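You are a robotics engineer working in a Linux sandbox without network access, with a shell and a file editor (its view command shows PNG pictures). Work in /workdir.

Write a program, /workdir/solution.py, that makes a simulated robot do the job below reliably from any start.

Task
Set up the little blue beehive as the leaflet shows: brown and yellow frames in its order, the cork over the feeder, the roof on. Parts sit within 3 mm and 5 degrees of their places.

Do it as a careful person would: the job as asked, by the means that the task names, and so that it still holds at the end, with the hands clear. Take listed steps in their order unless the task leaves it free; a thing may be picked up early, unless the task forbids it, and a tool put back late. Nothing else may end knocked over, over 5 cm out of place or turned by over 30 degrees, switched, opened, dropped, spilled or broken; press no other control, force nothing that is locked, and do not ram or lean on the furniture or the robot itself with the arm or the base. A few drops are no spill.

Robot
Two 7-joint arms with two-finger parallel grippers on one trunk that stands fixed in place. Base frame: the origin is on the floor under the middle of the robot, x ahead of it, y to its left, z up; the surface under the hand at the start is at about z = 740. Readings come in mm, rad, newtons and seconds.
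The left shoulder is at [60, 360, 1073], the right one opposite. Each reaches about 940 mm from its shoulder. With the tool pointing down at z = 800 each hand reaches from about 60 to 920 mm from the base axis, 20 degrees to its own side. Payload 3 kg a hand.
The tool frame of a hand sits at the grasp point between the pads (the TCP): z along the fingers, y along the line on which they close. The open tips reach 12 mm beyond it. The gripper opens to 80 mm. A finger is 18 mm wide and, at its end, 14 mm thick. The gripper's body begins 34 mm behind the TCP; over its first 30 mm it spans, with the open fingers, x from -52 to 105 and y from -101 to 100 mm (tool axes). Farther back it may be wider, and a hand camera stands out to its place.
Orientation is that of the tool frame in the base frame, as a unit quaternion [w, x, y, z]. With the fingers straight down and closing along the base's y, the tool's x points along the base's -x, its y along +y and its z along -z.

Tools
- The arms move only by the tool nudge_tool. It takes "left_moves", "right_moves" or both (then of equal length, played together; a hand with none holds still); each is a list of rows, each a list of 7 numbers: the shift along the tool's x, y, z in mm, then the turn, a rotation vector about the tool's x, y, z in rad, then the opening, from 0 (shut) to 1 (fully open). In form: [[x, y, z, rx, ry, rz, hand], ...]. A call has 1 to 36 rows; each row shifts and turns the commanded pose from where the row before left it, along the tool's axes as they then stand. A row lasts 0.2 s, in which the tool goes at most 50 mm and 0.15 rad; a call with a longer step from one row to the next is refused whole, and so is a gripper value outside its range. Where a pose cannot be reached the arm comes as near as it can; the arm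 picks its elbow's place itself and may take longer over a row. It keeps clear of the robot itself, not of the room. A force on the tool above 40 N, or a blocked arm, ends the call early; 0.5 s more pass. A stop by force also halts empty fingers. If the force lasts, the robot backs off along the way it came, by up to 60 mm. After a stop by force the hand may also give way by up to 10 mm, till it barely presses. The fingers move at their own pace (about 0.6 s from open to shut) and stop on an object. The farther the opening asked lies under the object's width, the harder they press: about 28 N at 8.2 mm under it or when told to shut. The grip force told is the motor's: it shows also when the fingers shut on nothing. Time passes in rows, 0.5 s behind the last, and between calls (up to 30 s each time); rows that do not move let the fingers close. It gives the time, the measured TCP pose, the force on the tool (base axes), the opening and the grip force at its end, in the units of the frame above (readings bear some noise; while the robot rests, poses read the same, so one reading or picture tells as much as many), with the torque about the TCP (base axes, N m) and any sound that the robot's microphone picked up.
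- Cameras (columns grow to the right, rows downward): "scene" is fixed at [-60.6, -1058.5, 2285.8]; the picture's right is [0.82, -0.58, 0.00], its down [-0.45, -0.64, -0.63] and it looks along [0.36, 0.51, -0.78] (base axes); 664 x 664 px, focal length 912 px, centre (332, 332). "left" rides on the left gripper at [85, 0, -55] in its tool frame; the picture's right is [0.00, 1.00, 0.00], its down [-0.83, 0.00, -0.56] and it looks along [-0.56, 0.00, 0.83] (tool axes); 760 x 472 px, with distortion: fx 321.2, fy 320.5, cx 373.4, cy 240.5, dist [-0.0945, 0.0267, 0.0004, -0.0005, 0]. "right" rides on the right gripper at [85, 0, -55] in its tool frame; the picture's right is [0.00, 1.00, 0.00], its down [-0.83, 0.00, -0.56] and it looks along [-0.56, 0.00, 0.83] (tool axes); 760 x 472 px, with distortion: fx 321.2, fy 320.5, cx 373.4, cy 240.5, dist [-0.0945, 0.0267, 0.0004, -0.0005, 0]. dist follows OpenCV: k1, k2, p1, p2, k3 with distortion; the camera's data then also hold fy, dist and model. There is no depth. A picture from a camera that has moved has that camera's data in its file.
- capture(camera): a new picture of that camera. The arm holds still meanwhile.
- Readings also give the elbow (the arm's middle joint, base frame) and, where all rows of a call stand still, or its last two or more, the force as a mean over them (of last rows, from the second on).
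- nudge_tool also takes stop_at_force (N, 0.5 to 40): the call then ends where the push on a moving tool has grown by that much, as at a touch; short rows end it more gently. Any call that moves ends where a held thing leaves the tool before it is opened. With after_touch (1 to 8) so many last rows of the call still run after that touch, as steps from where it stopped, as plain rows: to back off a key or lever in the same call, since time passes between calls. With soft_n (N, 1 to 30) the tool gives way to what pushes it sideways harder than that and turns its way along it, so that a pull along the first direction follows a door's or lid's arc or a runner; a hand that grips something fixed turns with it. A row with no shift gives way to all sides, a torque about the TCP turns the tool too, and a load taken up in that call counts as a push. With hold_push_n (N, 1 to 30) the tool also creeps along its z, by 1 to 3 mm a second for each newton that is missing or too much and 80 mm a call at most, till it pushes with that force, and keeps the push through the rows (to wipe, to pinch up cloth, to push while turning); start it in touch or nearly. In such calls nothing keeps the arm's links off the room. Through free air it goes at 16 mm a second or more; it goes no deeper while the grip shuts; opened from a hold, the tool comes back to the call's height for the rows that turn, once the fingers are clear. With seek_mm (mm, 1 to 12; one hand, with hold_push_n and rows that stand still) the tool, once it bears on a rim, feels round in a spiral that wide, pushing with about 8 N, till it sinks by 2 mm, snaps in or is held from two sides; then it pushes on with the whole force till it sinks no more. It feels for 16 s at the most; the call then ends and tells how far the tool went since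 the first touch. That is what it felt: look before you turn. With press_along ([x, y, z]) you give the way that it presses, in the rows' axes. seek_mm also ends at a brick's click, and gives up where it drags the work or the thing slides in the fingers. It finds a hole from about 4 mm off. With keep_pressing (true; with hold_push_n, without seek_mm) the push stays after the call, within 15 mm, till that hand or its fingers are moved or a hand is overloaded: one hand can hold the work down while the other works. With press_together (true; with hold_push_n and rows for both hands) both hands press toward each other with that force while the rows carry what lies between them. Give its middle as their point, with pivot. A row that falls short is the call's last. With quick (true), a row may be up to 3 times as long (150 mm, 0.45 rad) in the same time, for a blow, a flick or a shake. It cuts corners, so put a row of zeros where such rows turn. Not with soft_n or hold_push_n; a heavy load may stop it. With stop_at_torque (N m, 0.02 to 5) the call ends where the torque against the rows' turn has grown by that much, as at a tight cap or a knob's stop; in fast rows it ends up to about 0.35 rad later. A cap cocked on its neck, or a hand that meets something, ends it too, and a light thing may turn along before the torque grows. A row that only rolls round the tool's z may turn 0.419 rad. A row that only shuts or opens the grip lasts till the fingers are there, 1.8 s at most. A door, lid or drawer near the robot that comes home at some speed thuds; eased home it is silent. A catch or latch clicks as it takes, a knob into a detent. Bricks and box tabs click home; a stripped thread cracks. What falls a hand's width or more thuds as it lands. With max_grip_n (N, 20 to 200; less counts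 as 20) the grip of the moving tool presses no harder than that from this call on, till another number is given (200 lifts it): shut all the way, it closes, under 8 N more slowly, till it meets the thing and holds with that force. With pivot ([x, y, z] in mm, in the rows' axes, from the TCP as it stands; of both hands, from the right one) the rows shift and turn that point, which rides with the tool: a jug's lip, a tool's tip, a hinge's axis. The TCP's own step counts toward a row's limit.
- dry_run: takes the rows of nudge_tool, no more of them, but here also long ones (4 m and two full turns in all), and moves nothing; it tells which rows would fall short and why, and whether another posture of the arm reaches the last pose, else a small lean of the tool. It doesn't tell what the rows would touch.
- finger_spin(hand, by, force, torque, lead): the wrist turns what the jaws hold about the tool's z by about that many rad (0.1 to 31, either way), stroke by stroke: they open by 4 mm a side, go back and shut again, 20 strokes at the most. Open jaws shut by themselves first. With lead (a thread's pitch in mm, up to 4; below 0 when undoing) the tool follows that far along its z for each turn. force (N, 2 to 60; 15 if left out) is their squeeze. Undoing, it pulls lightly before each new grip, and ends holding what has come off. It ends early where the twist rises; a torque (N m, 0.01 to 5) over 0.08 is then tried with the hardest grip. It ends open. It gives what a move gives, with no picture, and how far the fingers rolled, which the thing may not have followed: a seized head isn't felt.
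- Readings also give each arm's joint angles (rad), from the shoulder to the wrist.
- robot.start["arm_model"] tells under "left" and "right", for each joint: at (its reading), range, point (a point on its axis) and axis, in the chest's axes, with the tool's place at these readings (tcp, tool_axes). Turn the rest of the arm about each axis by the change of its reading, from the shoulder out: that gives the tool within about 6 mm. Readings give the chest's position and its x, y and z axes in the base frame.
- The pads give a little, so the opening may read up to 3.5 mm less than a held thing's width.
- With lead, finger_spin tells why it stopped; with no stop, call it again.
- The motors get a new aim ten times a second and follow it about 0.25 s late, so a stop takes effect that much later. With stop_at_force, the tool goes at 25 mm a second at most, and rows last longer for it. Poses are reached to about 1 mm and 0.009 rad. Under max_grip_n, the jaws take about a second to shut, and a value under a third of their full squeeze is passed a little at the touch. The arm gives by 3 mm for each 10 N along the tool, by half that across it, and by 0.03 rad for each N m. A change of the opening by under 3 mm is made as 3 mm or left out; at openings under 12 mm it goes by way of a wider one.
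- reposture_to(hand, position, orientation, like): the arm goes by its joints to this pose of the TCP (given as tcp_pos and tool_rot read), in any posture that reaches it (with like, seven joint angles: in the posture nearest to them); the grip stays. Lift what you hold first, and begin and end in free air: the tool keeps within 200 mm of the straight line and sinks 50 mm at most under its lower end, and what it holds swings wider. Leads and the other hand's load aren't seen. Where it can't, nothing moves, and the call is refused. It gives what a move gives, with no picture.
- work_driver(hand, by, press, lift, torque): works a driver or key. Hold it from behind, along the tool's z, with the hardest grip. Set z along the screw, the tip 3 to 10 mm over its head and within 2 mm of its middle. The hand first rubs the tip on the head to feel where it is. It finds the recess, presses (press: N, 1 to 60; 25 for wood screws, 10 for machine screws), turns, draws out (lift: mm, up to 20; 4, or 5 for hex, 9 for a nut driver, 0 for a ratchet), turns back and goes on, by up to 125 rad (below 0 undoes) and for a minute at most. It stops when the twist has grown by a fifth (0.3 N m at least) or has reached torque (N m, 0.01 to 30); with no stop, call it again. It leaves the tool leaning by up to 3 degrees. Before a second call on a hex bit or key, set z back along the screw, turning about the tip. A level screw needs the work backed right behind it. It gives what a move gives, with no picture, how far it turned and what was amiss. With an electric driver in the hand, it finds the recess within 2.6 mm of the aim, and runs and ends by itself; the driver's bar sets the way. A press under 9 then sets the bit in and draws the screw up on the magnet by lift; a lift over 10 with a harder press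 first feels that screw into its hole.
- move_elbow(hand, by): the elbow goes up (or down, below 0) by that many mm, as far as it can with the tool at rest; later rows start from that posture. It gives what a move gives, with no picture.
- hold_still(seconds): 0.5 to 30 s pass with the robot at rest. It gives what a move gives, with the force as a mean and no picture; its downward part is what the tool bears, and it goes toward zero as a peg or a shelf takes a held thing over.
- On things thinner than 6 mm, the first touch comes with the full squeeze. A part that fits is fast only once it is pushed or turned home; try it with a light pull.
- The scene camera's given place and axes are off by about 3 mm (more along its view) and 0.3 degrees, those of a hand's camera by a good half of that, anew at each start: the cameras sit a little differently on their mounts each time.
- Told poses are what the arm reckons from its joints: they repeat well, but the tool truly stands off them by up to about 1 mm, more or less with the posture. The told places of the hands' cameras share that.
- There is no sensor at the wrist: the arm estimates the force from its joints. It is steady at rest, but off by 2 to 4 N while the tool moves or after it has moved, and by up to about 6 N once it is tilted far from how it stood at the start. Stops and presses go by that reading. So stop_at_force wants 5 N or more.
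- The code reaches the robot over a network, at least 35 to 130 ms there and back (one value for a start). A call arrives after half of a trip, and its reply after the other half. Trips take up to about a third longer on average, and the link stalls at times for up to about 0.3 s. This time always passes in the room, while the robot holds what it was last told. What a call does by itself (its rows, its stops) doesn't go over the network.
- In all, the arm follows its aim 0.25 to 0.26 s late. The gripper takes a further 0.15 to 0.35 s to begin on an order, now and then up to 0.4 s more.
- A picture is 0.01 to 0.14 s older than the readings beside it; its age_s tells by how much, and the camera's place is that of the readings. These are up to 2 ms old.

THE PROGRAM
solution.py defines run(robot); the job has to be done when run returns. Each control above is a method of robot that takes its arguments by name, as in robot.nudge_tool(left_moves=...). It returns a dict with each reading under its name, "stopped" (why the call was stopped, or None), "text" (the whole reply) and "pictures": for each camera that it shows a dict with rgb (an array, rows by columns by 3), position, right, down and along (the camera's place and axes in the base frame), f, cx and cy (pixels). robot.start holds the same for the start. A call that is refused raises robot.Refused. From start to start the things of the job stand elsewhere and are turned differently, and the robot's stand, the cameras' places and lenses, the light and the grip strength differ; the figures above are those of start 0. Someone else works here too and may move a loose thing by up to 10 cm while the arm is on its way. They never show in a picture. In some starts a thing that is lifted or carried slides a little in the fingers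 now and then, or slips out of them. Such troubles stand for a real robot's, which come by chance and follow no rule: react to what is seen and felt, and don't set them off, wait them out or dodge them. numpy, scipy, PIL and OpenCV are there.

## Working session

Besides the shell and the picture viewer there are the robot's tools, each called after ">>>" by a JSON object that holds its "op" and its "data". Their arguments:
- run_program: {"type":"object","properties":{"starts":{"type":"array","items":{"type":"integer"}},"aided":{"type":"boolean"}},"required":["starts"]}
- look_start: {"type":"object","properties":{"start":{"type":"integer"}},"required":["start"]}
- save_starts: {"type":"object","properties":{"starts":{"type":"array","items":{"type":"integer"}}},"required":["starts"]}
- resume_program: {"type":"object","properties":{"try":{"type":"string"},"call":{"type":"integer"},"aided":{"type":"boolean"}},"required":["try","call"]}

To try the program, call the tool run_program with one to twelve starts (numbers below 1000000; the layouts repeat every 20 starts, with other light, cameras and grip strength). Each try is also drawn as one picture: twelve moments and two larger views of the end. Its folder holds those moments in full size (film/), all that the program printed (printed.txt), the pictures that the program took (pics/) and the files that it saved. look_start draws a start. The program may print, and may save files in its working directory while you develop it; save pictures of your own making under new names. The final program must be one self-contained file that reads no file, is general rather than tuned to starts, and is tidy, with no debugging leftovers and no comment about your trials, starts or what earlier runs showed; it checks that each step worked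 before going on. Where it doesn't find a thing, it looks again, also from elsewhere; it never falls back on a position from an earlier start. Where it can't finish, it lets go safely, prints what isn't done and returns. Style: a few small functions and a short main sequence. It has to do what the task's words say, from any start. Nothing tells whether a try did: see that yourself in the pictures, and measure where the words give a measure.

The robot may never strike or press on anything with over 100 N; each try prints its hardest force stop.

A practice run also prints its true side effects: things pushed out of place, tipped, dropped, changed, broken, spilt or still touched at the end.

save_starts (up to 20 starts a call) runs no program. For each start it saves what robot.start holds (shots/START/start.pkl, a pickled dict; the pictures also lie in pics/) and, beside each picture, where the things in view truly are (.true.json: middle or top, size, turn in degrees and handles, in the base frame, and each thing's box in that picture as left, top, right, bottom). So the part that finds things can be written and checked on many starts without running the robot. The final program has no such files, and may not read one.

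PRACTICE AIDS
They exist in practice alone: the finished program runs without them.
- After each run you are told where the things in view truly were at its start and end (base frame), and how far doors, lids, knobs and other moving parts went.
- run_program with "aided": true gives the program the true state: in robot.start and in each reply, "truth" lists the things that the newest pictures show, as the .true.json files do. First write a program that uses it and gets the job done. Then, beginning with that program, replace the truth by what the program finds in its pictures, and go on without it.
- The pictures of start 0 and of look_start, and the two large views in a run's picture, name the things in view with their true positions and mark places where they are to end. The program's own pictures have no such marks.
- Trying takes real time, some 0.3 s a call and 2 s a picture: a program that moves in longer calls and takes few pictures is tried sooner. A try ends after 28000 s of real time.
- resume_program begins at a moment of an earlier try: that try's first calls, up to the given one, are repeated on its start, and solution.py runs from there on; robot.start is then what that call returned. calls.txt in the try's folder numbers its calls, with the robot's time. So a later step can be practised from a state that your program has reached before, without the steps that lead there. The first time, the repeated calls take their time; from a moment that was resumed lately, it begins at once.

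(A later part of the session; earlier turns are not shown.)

```bash
cd /workdir/dev; cat inner2.py; echo ------; cat inner3.py; echo ------; cat measure2.py
```

```text
"clean builds: pick the last pictures that show the open hive and the crown from close by"
import sys,json,glob,re,cv2,numpy as np
sys.path.insert(0,'/workdir'); import solution as S
batch=sys.argv[1]
ROOFS=json.load(open(f'roofs_{batch}.json'))
def load(f):
    d=json.load(open(f[:-4]+'.json')); d['rgb']=cv2.imread(f)[:,:,::-1].copy(); return d
rows=[]; picks={}
for d in sorted(glob.glob(f'/workdir/runs/{batch}_start*'),key=lambda s:int(s.split('start')[-1])):
    n=d.split('start')[-1]; x,y,yaw=ROOFS[n]; hive=S.shift(x,y,S.MAT)@S.turn(S.Z,yaw)
    files=[f for f in sorted(glob.glob(d+'/pics/*.png'),key=lambda f:int(f.split('/')[-1].split('_')[0])) if 'scene' not in f and not f.split('/')[-1].startswith('000')]
    files=[f for f in files if re.search(r'/\d+_(left|right)\.png$',f)]
    opened=[];crowned=[]
    for f in files[len(files)//2:]:
        v=S.View(load(f)); hsv=v.hsv
        def col(p):
            px=v.project(S.apply(hive,np.array(p,float)))
            if not v.covers(px).all(): return None
            return np.median(S.sample(hsv,px),axis=0)
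        dist=np.linalg.norm(v.camera[:3,3]-S.apply(hive,np.array([[0,0,119.]]))[0])
        if dist>330: continue
        c=[col([(u,yy,116.3) for u in range(-40,41,10)]) for yy in (-55,-24,7,38,69,100)]
        if all(k is not None for k in c):
            h=[(k[0]+90)%360-90 for k in c]
            if min(h[0],h[3],h[5])>max(h[1],h[2],h[4])+6 and max(h)<75: opened.append((f,dist))
        k=col([(u,22+w,143) for u in (-5,0,5) for w in (-5,0,5)])
        if k is not None and ((k[0]+90)%360-90)<12 and k[1]>.3: crowned.append((f,dist))
    picks[n]=dict(opened=[f for f,_ in opened],crowned=[f for f,_ in crowned])
    print(n,[(f.split('/')[-1][:-4],int(q)) for f,q in opened[-8:]],'|',[(f.split('/')[-1][:-4],int(q)) for f,q in crowned[-6:]])
json.dump(picks,open(f'picks_{batch}.json','w'))
------
import sys,json,cv2,numpy as np
batch=sys.argv[1]; picks=json.load(open(f'picks_{batch}.json')); rows=[]
for n,p in picks.items():
    ims=[]
    for f in (p['opened'][-1],p['crowned'][-1]):
        im=cv2.imread(f); im=np.ascontiguousarray((255*(im/255)**.7).astype(np.uint8)[20:360,150:610])
        cv2.putText(im,n+' '+f.split('/')[-1][:-4],(5,22),0,.6,(0,255,255),2); ims.append(im)
    rows.append(np.hstack(ims))
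cv2.imwrite('/tmp/a.jpg',np.vstack([np.hstack(rows[i:i+2]) for i in (0,2,4)]))
cv2.imwrite('/tmp/b.jpg',np.vstack([np.hstack(rows[i:i+2]) for i in range(6,len(rows),2)]))
------
"as measure.py, from more viewpoints, by axis; the hive is fitted while it is still open"
import sys,json,glob,re,cv2,numpy as np
sys.path.insert(0,'/workdir'); import solution as S
batch=sys.argv[1]; picks=json.load(open(f'picks_{batch}.json')); ROOFS=json.load(open(f'roofs_{batch}.json'))
def load(f):
    d=json.load(open(f[:-4]+'.json')); d['rgb']=cv2.imread(f)[:,:,::-1].copy(); return d
def view(f):
    v=S.View(load(f))
    mount=S.pose(np.c_[[0,1,0],[-.83,0,-.56],[-.56,0,.83]]/np.linalg.norm([.83,.56]),S.LENS); mount[:3,0]=[0,1,0]
    tool=v.told@S.inv(mount); v.bodies=[b for w in (20,50,80) for b in S.hand_bodies(tool,w)[:3]]
    return v
def apart(fs,count):
    kept=[]
    for f in fs[::-1]:
        p=np.array(json.load(open(f[:-4]+'.json'))['position'])
        if all(np.linalg.norm(p-q)>40 for _,q in kept): kept.append((f,p))
    return [f for f,_ in kept[:count]]
for n,p in picks.items():
    if len(sys.argv)>2 and n not in sys.argv[2:]: continue
    x,y,yaw=ROOFS[n]
    d=f'/workdir/runs/{batch}_start{n}'
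    files=[f for f in sorted(glob.glob(d+'/pics/*.png'),key=lambda f:int(f.split('/')[-1].split('_')[0])) if re.search(r'/\d+_(left|right)\.png$',f) and not f.split('/')[-1].startswith('000')]
    mounts={}
    for side,fs in (('right',files[4:7]),('left',files[7:10])):
        vs=[view(f) for f in fs]
        for v in vs: v.bodies=v.bodies[-3:]
        mounts[side],_=S.calibrate(S.shift(x,y,S.MAT)@S.turn(S.Z,yaw),vs,[])
    hive=S.Thing('hive',S.HIVE,S.ANY); hive.place=S.shift(x,y,S.MAT)@S.turn(S.Z,yaw); parts=S.unpack(hive)
    def seat():
        for q in parts: q.place=q.base.place@q.seat
    for key,idx in (('opened',range(1,9)),('crowned',range(9,12))):
        seat(); present=parts[:9] if key=='opened' else parts[:12]; out=[]
        fs=apart(p[key],3 if key=='opened' else 4); vs=[view(f) for f in fs]
        for v,f in zip(vs,fs): v.camera=v.told@mounts['left' if 'left' in f else 'right']
        if key=='opened':
          for _ in range(2):
            hive.place=S.fit(S.HIVE,hive.place,vs,[(q.shape,q.place) for q in present],S.ON_THE_MAT*(1,1,.3,1,1,1),hive.place); seat()
          out.append('hive '+str((hive.place[:3,3]-(x,y,S.MAT)).round(1)))
        for i in idx:
            q=parts[i]; others=[(S.HIVE,hive.place)]+[(o.shape,o.place) for o in present if o is not q]
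            pl=S.fit(q.shape,q.place,vs,others,q.play*.6,q.place@S.shift(*q.shape.middle)); m=S.rate(q,pl,vs,others)
            e=S.inv(q.place)@pl; top=q.shape.bounds[-1]*S.Z; off=S.apply(e,top)[0]-top
            ang=S.angle(e[:3,2],S.Z) if q.round else S.gap(S.HERE,e)[1]
            out.append(f"{q.name.split()[0][:2]}({off[0]:.1f},{off[1]:.1f},{off[2]:.1f};{ang:.1f})")
        print(n,[f.split('/')[-1][:-4] for f in fs],' '.join(out),flush=True)
```

```bash
cd /workdir/dev; export OMP_NUM_THREADS=1; echo '{"93":[705,110,0],"94":[705,57,0],"95":[706,110,0],"96":[656,11,0],"97":[705,11,0],"98":[706,-90,0],"99":[655,10,0],"100":[705,-90,0],"101":[656,11,0],"102":[755,11,0],"103":[655,11,0],"104":[704,60,0]}' > roofs_032.json; python3 inner2.py 032 >/tmp/picks.txt; cat /tmp/picks.txt; python3 inner3.py 032; ls -la /tmp/a.jpg /tmp/b.jpg
```

```text
93 [('315_right', 115), ('326_left', 179), ('342_right', 190), ('352_right', 186), ('406_left', 192), ('413_left', 208), ('424_left', 244), ('426_left', 237)] | [('492_right', 113), ('495_right', 105), ('500_left', 212), ('502_left', 199), ('511_left', 243), ('513_left', 238)]
94 [('361_right', 115), ('365_right', 194), ('367_right', 167), ('382_right', 196), ('393_right', 185), ('435_left', 207), ('445_left', 245), ('447_left', 238)] | [('514_right', 108), ('517_right', 99), ('521_right', 206), ('523_right', 193), ('533_left', 243), ('535_left', 238)]
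95 [('274_right', 191), ('284_right', 188), ('287_right', 221), ('311_right', 236), ('313_right', 243), ('364_left', 209), ('374_left', 244), ('376_left', 238)] | [('443_right', 99), ('446_right', 94), ('452_left', 212), ('454_left', 200), ('462_left', 243), ('464_left', 237)]
96 [('437_right', 199), ('447_right', 186), ('467_right', 294), ('481_left', 195), ('489_left', 202), ('491_left', 236), ('499_left', 248), ('501_left', 236)] | [('572_right', 111), ('575_right', 101), ('580_right', 208), ('582_right', 193), ('591_left', 245), ('593_left', 237)]
97 [('276_right', 167), ('291_right', 196), ('302_right', 182), ('304_right', 221), ('322_right', 316), ('344_left', 203), ('355_left', 244), ('357_left', 237)] | [('433_right', 110), ('436_right', 101), ('440_right', 205), ('442_right', 193), ('452_left', 243), ('454_left', 236)]
98 [('264_right', 114), ('271_right', 168), ('286_right', 190), ('296_right', 180), ('299_right', 218), ('339_left', 200), ('351_right', 237), ('353_right', 244)] | [('429_right', 112), ('432_right', 103), ('436_right', 207), ('438_right', 195), ('448_left', 245), ('450_left', 237)]
99 [('390_left', 201), ('392_left', 234), ('400_left', 244), ('402_left', 236)] | [('630_left', 141), ('633_left', 133), ('637_left', 213), ('639_left', 202), ('648_left', 244), ('650_left', 237)]
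100 [('240_right', 197), ('242_right', 168), ('257_right', 194), ('268_right', 180), ('293_right', 179), ('344_right', 207), ('353_left', 244), ('355_left', 237)] | [('422_right', 112), ('426_right', 102), ('430_right', 208), ('432_right', 193), ('441_left', 244), ('443_left', 236)]
101 [('269_right', 185), ('271_right', 220), ('296_right', 236), ('298_right', 245), ('338_right', 234), ('340_right', 201), ('350_left', 245), ('352_left', 238)] | [('419_right', 107), ('422_right', 99), ('427_right', 207), ('429_right', 193), ('438_left', 245), ('440_left', 238)]
102 [('231_right', 117), ('241_right', 166), ('256_right', 189), ('267_right', 182), ('309_left', 206), ('320_left', 243), ('322_left', 238)] | [('390_right', 115), ('397_right', 207), ('399_right', 193), ('409_left', 244), ('411_left', 238)]
103 [('246_right', 166), ('261_right', 193), ('272_right', 183), ('317_right', 199), ('326_left', 244), ('329_left', 238)] | [('435_left', 141), ('438_left', 134), ('442_left', 214), ('444_left', 201), ('452_left', 243), ('454_left', 238)]
104 [('249_right', 193), ('252_right', 165), ('267_right', 195), ('277_right', 183), ('279_right', 218), ('320_left', 207), ('331_left', 243), ('333_left', 239)] | [('400_right', 106), ('404_right', 95), ('408_right', 207), ('410_right', 193), ('419_left', 243), ('421_left', 239)]
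-rw-r--r-- 1 agent agent 595259 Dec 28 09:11 /tmp/a.jpg
-rw-r--r-- 1 agent agent 573118 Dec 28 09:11 /tmp/b.jpg
```

View /tmp/a.jpg

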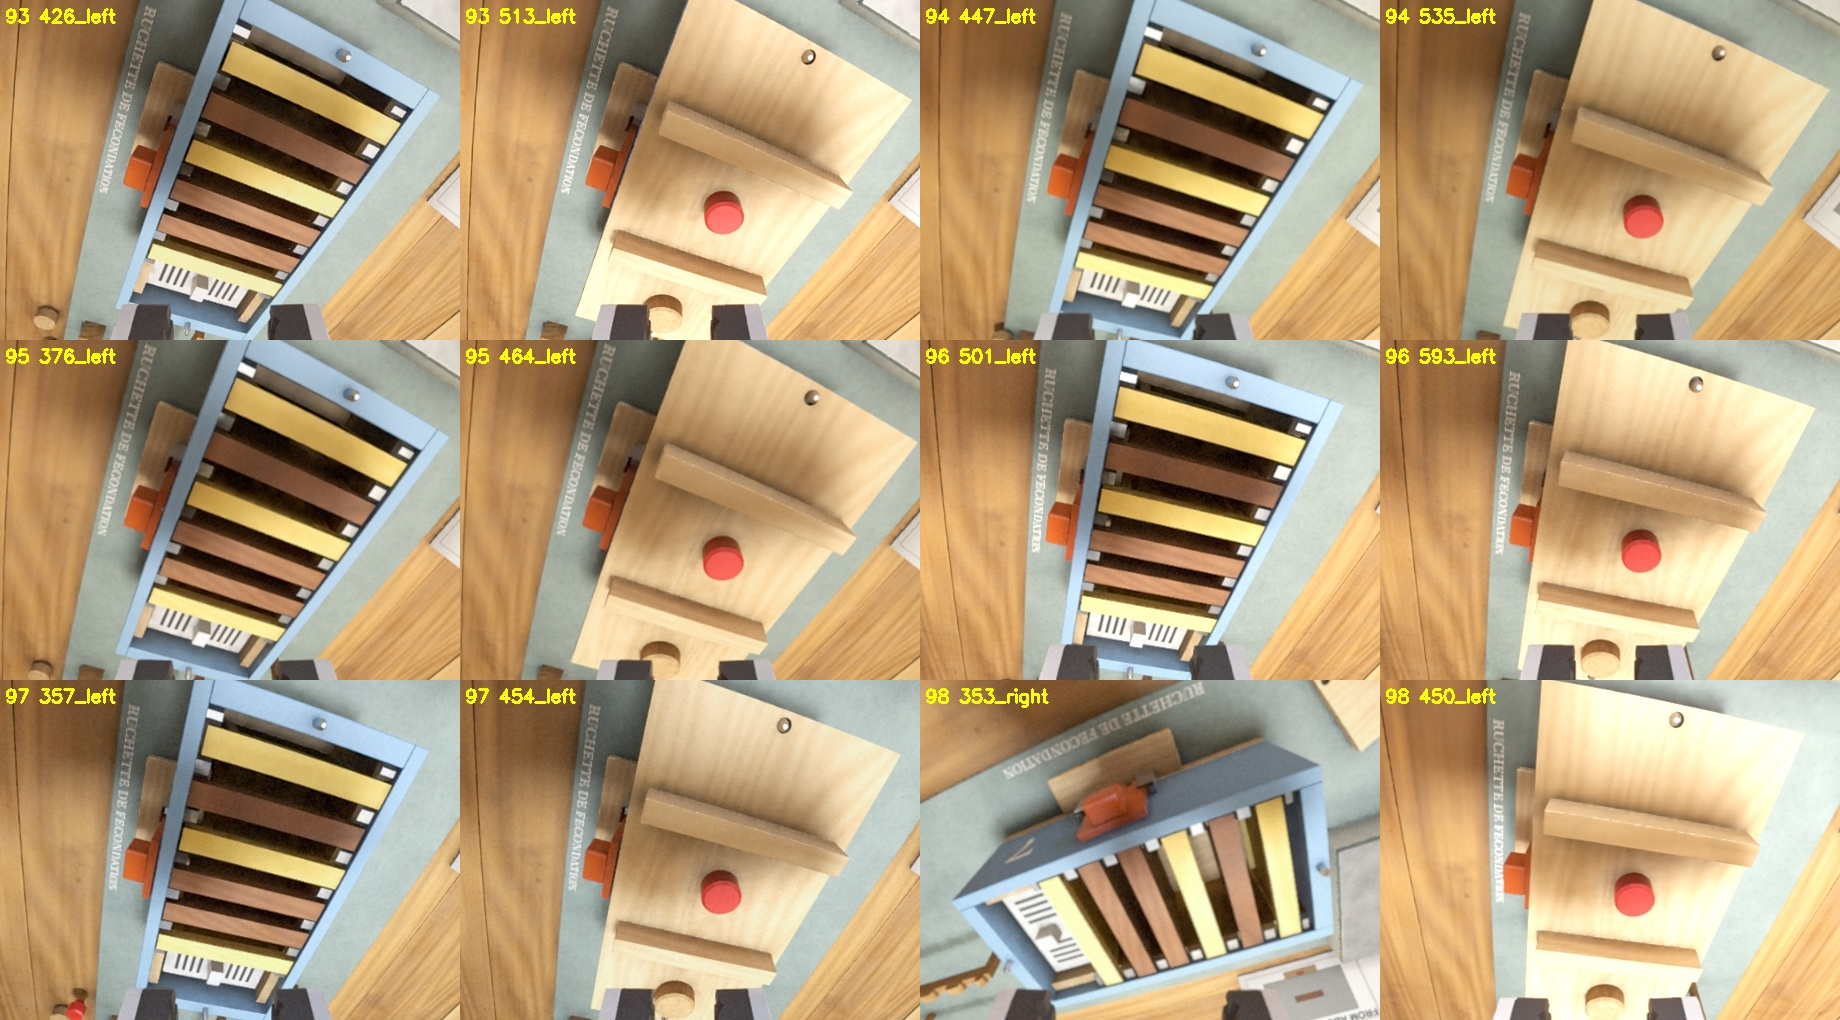

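View /tmp/b.jpg

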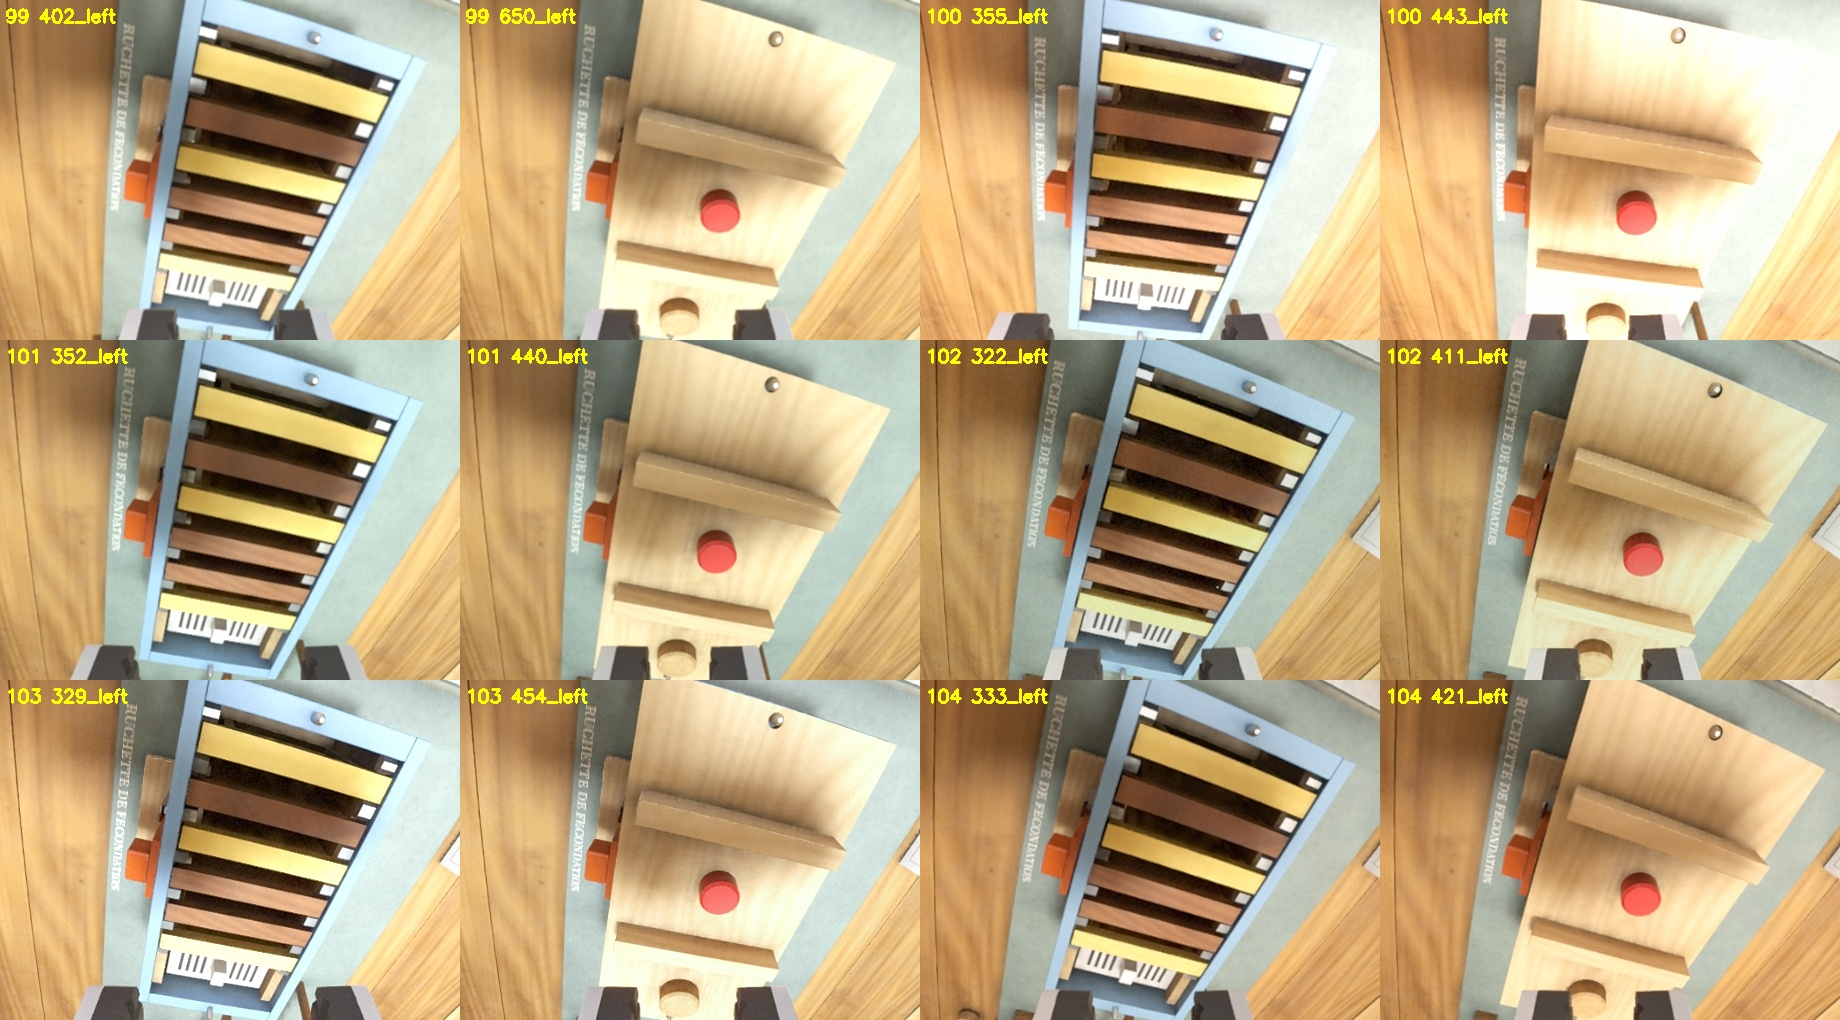

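```bash
cd /workdir/dev; export OMP_NUM_THREADS=1; timeout 560 python3 measure2.py 032
```

```text
Traceback (most recent call last):
  File "/workdir/dev/measure2.py", line 27, in <module>
    mounts[side],_=S.calibrate(S.shift(x,y,S.MAT)@S.turn(S.Z,yaw),vs,[])
                   ~~~~~~~~~~~^^^^^^^^^^^^^^^^^^^^^^^^^^^^^^^^^^^^^^^^^^
TypeError: calibrate() takes 2 positional arguments but 3 were given
```

```bash
cd /workdir; grep -n "^def \|^class " solution.py; grep -n "def calibrate" -A28 solution.py; grep -n "^def fit" -A12 solution.py; grep -n "^def rate" -A8 solution.py
```

```text
25:def dot(a, b):
29:def unit(v):
33:def pose(rotation=np.eye(3), position=(0, 0, 0)):
39:def shift(x=0.0, y=0.0, z=0.0):
43:def turn(axis, degrees):
47:def twist(steps):
57:def untwist(a):
61:def inv(a):
65:def apply(a, points):
69:def about(frame, motions):
74:def gap(a, b):
80:def angle(a, b):
84:def swing(a, b):
91:def box(xs, ys, zs):
96:def rod(*rings, y=0.0):
102:def hull_edges(hull, spacing):
115:class Shape:
158:def clearance(bodies, others, limit=8.0, floor=-np.inf):
178:def pair(solid, axis):
230:def hand_bodies(tool, opening):
235:def pinches(points, across, width, leans, depth=9, toward=-Z, cost=0.0, roll=0):
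244:class Thing:
277:def unpack(hive):
328:def sample(image, pixels):
336:def smooth(image):
340:def clarity(gx, gy, nx, ny):
347:class View:
476:class Match(namedtuple("Match", "place borne shown")):
483:def best_of(matches):
487:def edge_equations(view, place, edges, motions, reach):
496:def solve(equations):
501:def fit(shape, start, views, others, spread, frame):
515:def rate(thing, place, views, others):
531:def distinct(thing, places, scores, count, apart):
541:def roam(thing, guesses, views, spread, frame):
561:def plausible(thing, place, others):
570:def recognise(thing, guesses, views, others, spread, frame=None, resting=False):
581:def track(thing, views, others, spread, frame=None, drops=()):
604:def jitter(place, spread, frame=None, count=400):
610:def busy_spots(thing, views, others, low, high, count):
617:def scatter(thing, rest, views, others, area):
627:def search(thing, views, others, area):
638:def hunt(thing, views, others, count=50000):
652:def around(thing, distance):
656:def level(place):
661:def calibrate(hive, views):
684:class Trouble(Exception):
688:def raised(tool, height=TRAVEL_HEIGHT):
692:class Arm:
817:def opening_for(grip, margin):
821:def holds(arms, part, place, skew):
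836:def fit_to_pick(hold, others):
852:def fit_to_put(hold, others):
863:def with_room(ways, fitting, others):
873:def direct_plans(picks, puts, others):
881:def meeting(giver, first, second):
887:def relay_plans(part, picks, puts, others):
904:def giving_pose(plan):
908:def plans(arms, part, place, others):
915:def elbow_room(spot, others):
922:def footholds(arms, part, others):
936:def drags(arms, part, others):
954:def clear_spot(arm, part, board, others):
972:def off_seat(part, rise=0):
978:def seated(part):
985:def on_the_board(part):
989:class Bench:
1188:class Job(Bench):
1349:def run(robot):
661:def calibrate(hive, views):
662-    """How a camera truly sits on its mount, and the hive's pose, from views of it with different wrist turns."""
663-    start = level(hive)
664-    total, stiffness = np.zeros(12), 1.5 / np.array([5, 5, 0.2, 0.05, 0.05, 3, 2, 2, 2, 0.4, 0.4, 0.4])
665-    for reach in (8, 8, 6, 6, 4, 4, 3, 3, 2, 2, 2, 2):
666-        hive, equations = start @ twist(total[:6]), [np.c_[np.diag(stiffness), -stiffness * total]]
667-        for view in views:
668-            view.camera = view.told @ twist(total[6:])
669-            motions = np.vstack([about(hive, NUDGES), about(view.camera, inv(NUDGES))])
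670-            equations.append(edge_equations(view, hive, view.edges_of(HIVE, hive), motions, reach))
671-        total += solve(equations)
672-    return twist(total[6:]), hive
673-
674-
675-# ---------------------------------------------------------------- the arms
676-
677-DOWN = turn(Y, 180)
678-LENS = np.array([85.0, 0.0, -55.0])
679-TRAVEL_HEIGHT, CLEAR_HEIGHT = 1005, 915
680-REACH = 705
681-APPROACH = shift(z=-35)
682-
683-
684-class Trouble(Exception):
685-    """A step went wrong; the message tells how."""
686-
687-
688-def raised(tool, height=TRAVEL_HEIGHT):
689-    return shift(z=max(0, height - tool[2, 3])) @ tool
--
1072:    def calibrate(self, arm, earlier):
1073-        views = self.look_around(arm, self.hive.middle, 1010, np.array([50, -20, -90]) * arm.side)
1074-        mount, place = calibrate(self.hive.place, views)
1075-        place = best_of(rate(self.hive, place @ turn(Z, yaw), views, []) for yaw in (0, 180)).place
1076-        if min(rate(self.hive, place, [view], []).quality for view in views) < STILL_THERE:
1077-            return False
1078-        arm.mount, self.hive.place = mount, place
1079-        for view in earlier:
1080-            view.camera = view.told @ mount
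1081-        return True
1082-
1083-    def regain_hive(self):
1084-        """Finds the hive and its board again after they may have moved. A covered hive is sought by its crown board."""
1085-        top = next((part for part in self.parts if part.fitted and part.shape is CROWN), self.hive)
1086-        last, under = top.place, inv(top.place) @ self.hive.place
1087-        for attempt in range(4):
1088-            left, right = (self.overview(arm, attempt) for arm in self.arms)
1089-            guesses = jitter(last, ON_THE_MAT * (18, 18, 0, 0, 0, 10), count=30000)
1090-            self.note(self.hive, level(recognise(top, guesses, [left[1], right[1]], [], ON_THE_MAT).place @ under))
1091-            if self.follow(self.hive, self.look_around(self.arms[1], self.hive.middle, 1010, (45, -45)), ON_THE_MAT):
1092-                self.hive_in_doubt = False
1093-                return self.find_board(right)
1094-            self.note(self.hive, last @ under)
1095-        raise Trouble("the hive was not found again")
1096-
1097-    def find_board(self, views):
1098-        self.note(self.board, level(self.hive.place) @ UNDER_THE_HIVE)
1099-        if not self.follow(self.board, views, ON_THE_MAT / 2):
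1100-            guesses = jitter(self.board.place, ON_THE_MAT * (15, 15, 0, 0, 0, 5), count=4000)
501:def fit(shape, start, views, others, spread, frame):
502-    """The pose near start at which a shape's edges lie on those of the views. Spread tells, for the
503-    three shifts and the three turns along the axes of a frame, how far off start may be."""
504-    total, place, stiffness = np.zeros(6), start, 1.5 / np.maximum(spread, 0.01)
505-    for reach in (6, 4, 2.5, 2):
506-        seen = [view.edges_of(shape, place, others) for view in views]
507-        for _ in range(2):
508-            equations = [edge_equations(view, place, edges, about(frame, NUDGES), reach)
509-                         for view, edges in zip(views, seen) if len(edges[0])]
510-            total += solve([*equations, np.c_[np.diag(stiffness), -stiffness * total]])
511-            place = about(frame, twist(total)) @ start
512-    return place
513-
--
836:def fit_to_pick(hold, others):
837-    """A hold with the cost of a tight spot added; None if the open hand has no room. The fingers
838-    may stop a little short, or come askew."""
839-    opening = opening_for(hold.grip, 4.5)
840-    for roll in sorted({share * hold.grip.roll for share in (-1, -0.5, 0, 0.5, 1)}, key=abs):
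841-        for short in (0, 1.2, 2.4):
842-            tool = hold.tool @ about(shift(z=8), turn(X, roll)) @ shift(z=-short)
843-            bodies = hand_bodies(tool, opening) + hand_bodies(tool @ APPROACH, opening)
844-            room = clearance(bodies, others, floor=short - 1.4)
845-            if room > 1:
846-                return hold._replace(cost=hold.cost + (8 - room) ** 2 / 6 + abs(roll) + 3 * short, tool=tool)
847-            if room < short - 1.4:
848-                break
--
852:def fit_to_put(hold, others):
853-    """A hold with the least rise over the seat at which the fingers can open; None if that is too high."""
854-    rise = 0
855-    while rise < 14:
856-        room = clearance(hand_bodies(shift(z=rise) @ hold.tool, opening_for(hold.grip, 2.5)), others, 4)
857-        if room > 0.9:
858-            return hold._replace(cost=hold.cost + (rise / 6) ** 2 + (4 - room) / 4, rise=rise)
859-        rise += max(1, int(1 - room))
860-    return None
861-
862-
863-def with_room(ways, fitting, others):
864-    """The easiest holds that pass a fitting, one for each arm and grip."""
515:def rate(thing, place, views, others):
516-    """The match of a thing at a pose. Edges of one direction alone count for nothing."""
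517-    totals = np.zeros(2)
518-    for view in views:
519-        points, directions = view.edges_of(thing.shape, place, others)
520-        if len(points):
521-            points, directions = apply(place, points), directions @ place[:3, :3].T
522-            rays = unit(points - view.camera[:3, 3])
523-            lengths = thing.shape.spacing * np.linalg.norm(np.cross(directions, rays), axis=1)
```

```bash
cd /workdir/runs; ls 032_start94 | head; cat 032_start94/printed.txt; grep -n -i "stop" 032_start94/calls.txt | head -40; sed -n 1,12p 032_start94/calls.txt
```

```text
calls.txt
film
film.png
pics
printed.txt
solution.py
Setback: the feeder lid does not go in.
The hive is set up.
1 4.9 s nudge_tool
2 7.1 s nudge_tool
3 7.1 s capture
4 9.7 s nudge_tool
5 9.8 s capture
6 13.6 s nudge_tool
7 16.0 s nudge_tool
8 16.1 s capture
9 18.7 s nudge_tool
10 18.7 s capture
11 24.1 s nudge_tool
12 24.1 s capture
```

```bash
cd /workdir/dev; export OMP_NUM_THREADS=1; sed -i 's/S.turn(S.Z,yaw),vs,\[\])/S.turn(S.Z,yaw),vs)/' measure2.py; nproc; for n in 93 94 95 96 97 98 99 100 101 102 103 104; do echo $n; done | timeout 560 xargs -P 4 -I{} python3 measure2.py 032 {} 2>&1 | sort -n
```

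```text
1
93 ['426_left', '424_left', '413_left'] hive [ 0.   0.1 -0.6] fe(-0.7,0.4,0.4;0.8) br(-0.2,-0.0,0.4;1.5) br(-0.5,0.2,0.7;1.7) br(-0.6,0.1,0.4;0.7) ye(-0.0,-0.2,0.5;0.8) ye(-0.1,0.2,0.6;0.8) ye(-0.4,0.4,-0.0;0.5) en(-0.2,-0.4,-0.3;2.1)
93 ['513_left', '511_left', '502_left', '495_right'] cr(0.6,-0.3,1.0;0.0) co(0.1,-0.0,1.2;1.2) qu(0.7,0.2,0.8;1.5)
94 ['447_left', '445_left', '435_left'] hive [-0.9 -0.5 -0.3] fe(-0.0,1.2,1.1;0.5) br(-0.6,-0.3,0.5;1.3) br(-0.9,1.3,0.9;1.0) br(-0.2,-0.3,-0.1;0.6) ye(-0.1,-0.0,0.6;0.7) ye(-0.5,0.3,0.8;0.8) ye(0.3,0.3,-0.1;0.8) en(-0.1,0.5,-0.2;0.6)
94 ['535_left', '533_left', '523_right', '521_right'] cr(-0.1,-0.6,1.0;0.1) co(-0.0,-0.3,0.8;1.6) qu(-0.1,-0.8,0.5;1.2)
95 ['376_left', '374_left', '364_left'] hive [ 0.6 -0.3  0.4] fe(-0.3,0.5,1.3;0.5) br(-0.6,0.5,0.8;0.6) br(-0.8,1.3,1.4;1.2) br(-0.6,0.2,1.0;0.7) ye(0.4,0.5,-0.2;1.4) ye(-0.6,0.1,1.0;1.0) ye(-0.8,0.6,0.1;0.4) en(-0.2,1.7,0.1;2.1)
95 ['464_left', '462_left', '454_left', '446_right'] cr(-0.2,-0.6,1.1;0.3) co(-0.2,-0.5,1.1;1.9) qu(0.0,-0.4,0.3;1.0)
96 ['501_left', '499_left', '491_left'] hive [-1.7 -1.6  0. ] fe(0.3,-1.9,1.0;0.4) br(-0.6,-0.1,0.1;0.4) br(-0.8,0.1,0.3;0.5) br(-0.0,0.4,-0.4;1.1) ye(0.2,-0.5,-0.1;0.7) ye(0.7,0.2,-0.3;0.6) ye(0.9,-1.0,-1.6;0.6) en(-0.2,-0.2,0.4;0.1)
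96 ['593_left', '591_left', '582_right', '580_right'] cr(-1.5,1.4,1.3;0.1) co(-0.4,0.8,-0.4;1.5) qu(-0.7,2.5,0.5;1.0)
97 ['357_left', '355_left', '344_left'] hive [ 1.   0.2 -0. ] fe(0.4,1.7,0.8;0.3) br(-0.9,-0.1,0.7;0.7) br(-1.0,0.1,1.0;0.9) br(-0.4,0.9,0.5;1.4) ye(-0.1,-0.1,0.8;0.8) ye(-0.4,0.1,1.1;1.2) ye(0.4,-0.4,-0.5;1.1) en(-1.7,0.2,-0.1;2.0)
97 ['454_left', '452_left', '442_right', '440_right'] cr(0.3,0.3,1.1;0.1) co(0.2,-0.2,1.0;2.2) qu(0.6,1.4,0.5;1.2)
98 ['353_right', '351_right', '339_left'] hive [-1.5  1.5 -0.1] fe(-0.6,1.3,0.8;0.7) br(-0.2,0.4,-0.1;0.7) br(-0.4,-0.9,0.0;0.3) br(-0.2,0.6,0.3;1.7) ye(-0.2,0.5,0.3;1.0) ye(0.3,-0.1,-0.4;1.0) ye(0.8,0.1,-0.2;3.3) en(0.4,-0.2,-0.2;0.8)
98 ['450_left', '448_left', '438_right', '436_right'] cr(0.6,-0.3,1.1;0.1) co(0.1,-0.4,0.9;1.3) qu(0.4,-0.1,0.5;1.4)
99 ['402_left', '400_left', '392_left'] hive [-0.1 -0.1  0.1] fe(0.0,-1.2,1.3;0.3) br(-0.7,0.1,0.8;0.2) br(-0.8,1.1,0.8;0.6) br(-0.7,-0.6,0.2;1.5) ye(0.2,-0.6,0.3;0.5) ye(0.4,0.3,0.1;0.2) ye(-0.1,0.6,-0.2;2.8) en(-0.5,0.4,0.3;0.3)
99 ['650_left', '648_left', '639_left', '633_left'] cr(-0.5,0.1,1.5;0.2) co(-0.5,1.1,1.4;1.7) qu(0.2,-0.1,1.1;1.2)
100 ['355_left', '353_left', '344_right'] hive [-0.2  1.3  0.1] fe(0.3,-1.0,0.5;0.2) br(-0.7,0.5,0.6;1.3) br(-0.4,0.3,0.1;0.3) br(0.0,0.1,0.2;0.7) ye(0.5,-0.7,0.5;0.6) ye(0.5,0.3,-0.6;1.0) ye(0.9,0.5,-0.4;3.3) en(-0.7,-0.1,0.2;1.4)
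100 ['443_left', '441_left', '432_right', '430_right'] cr(0.1,0.2,1.2;0.2) co(-0.2,0.9,1.1;2.5) qu(0.4,0.3,0.7;1.4)
101 ['352_left', '350_left', '340_right'] hive [-1.3  0.7  0. ] fe(0.7,0.9,1.0;0.3) br(-1.0,0.3,0.5;0.6) br(0.0,0.4,-0.1;0.4) br(-0.2,-0.1,0.3;0.7) ye(0.4,-0.4,0.1;0.6) ye(0.8,0.4,-0.6;0.2) ye(1.1,-0.1,-0.7;0.6) en(-1.8,0.4,-0.0;1.7)
101 ['440_left', '438_left', '429_right', '427_right'] cr(-1.0,0.0,0.9;0.0) co(-0.4,0.3,0.9;1.4) qu(-0.5,1.0,0.6;1.2)
102 ['322_left', '320_left', '309_left'] hive [0.2 0.4 0. ] fe(0.6,1.8,0.6;0.7) br(-0.0,0.1,0.4;1.4) br(-1.0,0.2,0.7;0.8) br(-0.8,-0.3,0.2;0.6) ye(0.6,0.1,0.2;0.8) ye(0.3,0.5,0.7;1.5) ye(-0.9,-0.0,-0.2;0.6) en(-1.5,0.5,-0.0;2.4)
102 ['411_left', '409_left', '399_right', '397_right'] cr(-0.1,-0.8,0.8;0.2) co(-0.8,-0.2,0.7;1.4) qu(-0.4,-0.5,0.3;0.9)
103 ['329_left', '326_left', '317_right'] hive [0.6 1.4 0.1] fe(0.6,-0.3,1.3;0.5) br(-1.0,-0.3,0.2;0.7) br(-0.7,0.4,0.3;0.4) br(-0.2,0.1,0.4;0.5) ye(0.4,-0.2,0.2;0.7) ye(0.2,0.5,-0.2;0.2) ye(0.2,0.5,-0.3;1.8) en(-0.7,0.7,0.5;0.8)
103 ['454_left', '452_left', '444_left', '438_left'] cr(-0.3,-0.9,0.9;0.3) co(0.3,-0.3,0.4;1.7) qu(-0.1,-1.2,0.5;1.4)
104 ['333_left', '331_left', '320_left'] hive [1.1 1.2 0.2] fe(0.9,2.4,1.2;0.7) br(-0.5,0.6,0.3;1.1) br(-1.1,0.3,0.4;0.9) br(-0.2,0.0,-0.3;0.6) ye(0.3,-0.3,0.1;1.0) ye(-0.2,0.6,0.8;1.1) ye(0.3,0.3,-0.8;0.8) en(-1.1,-1.0,-0.0;2.0)
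104 ['421_left', '419_left', '410_right', '408_right'] cr(-0.5,0.8,1.0;0.2) co(-0.6,0.3,0.3;1.9) qu(-0.2,1.1,0.6;1.1)
```

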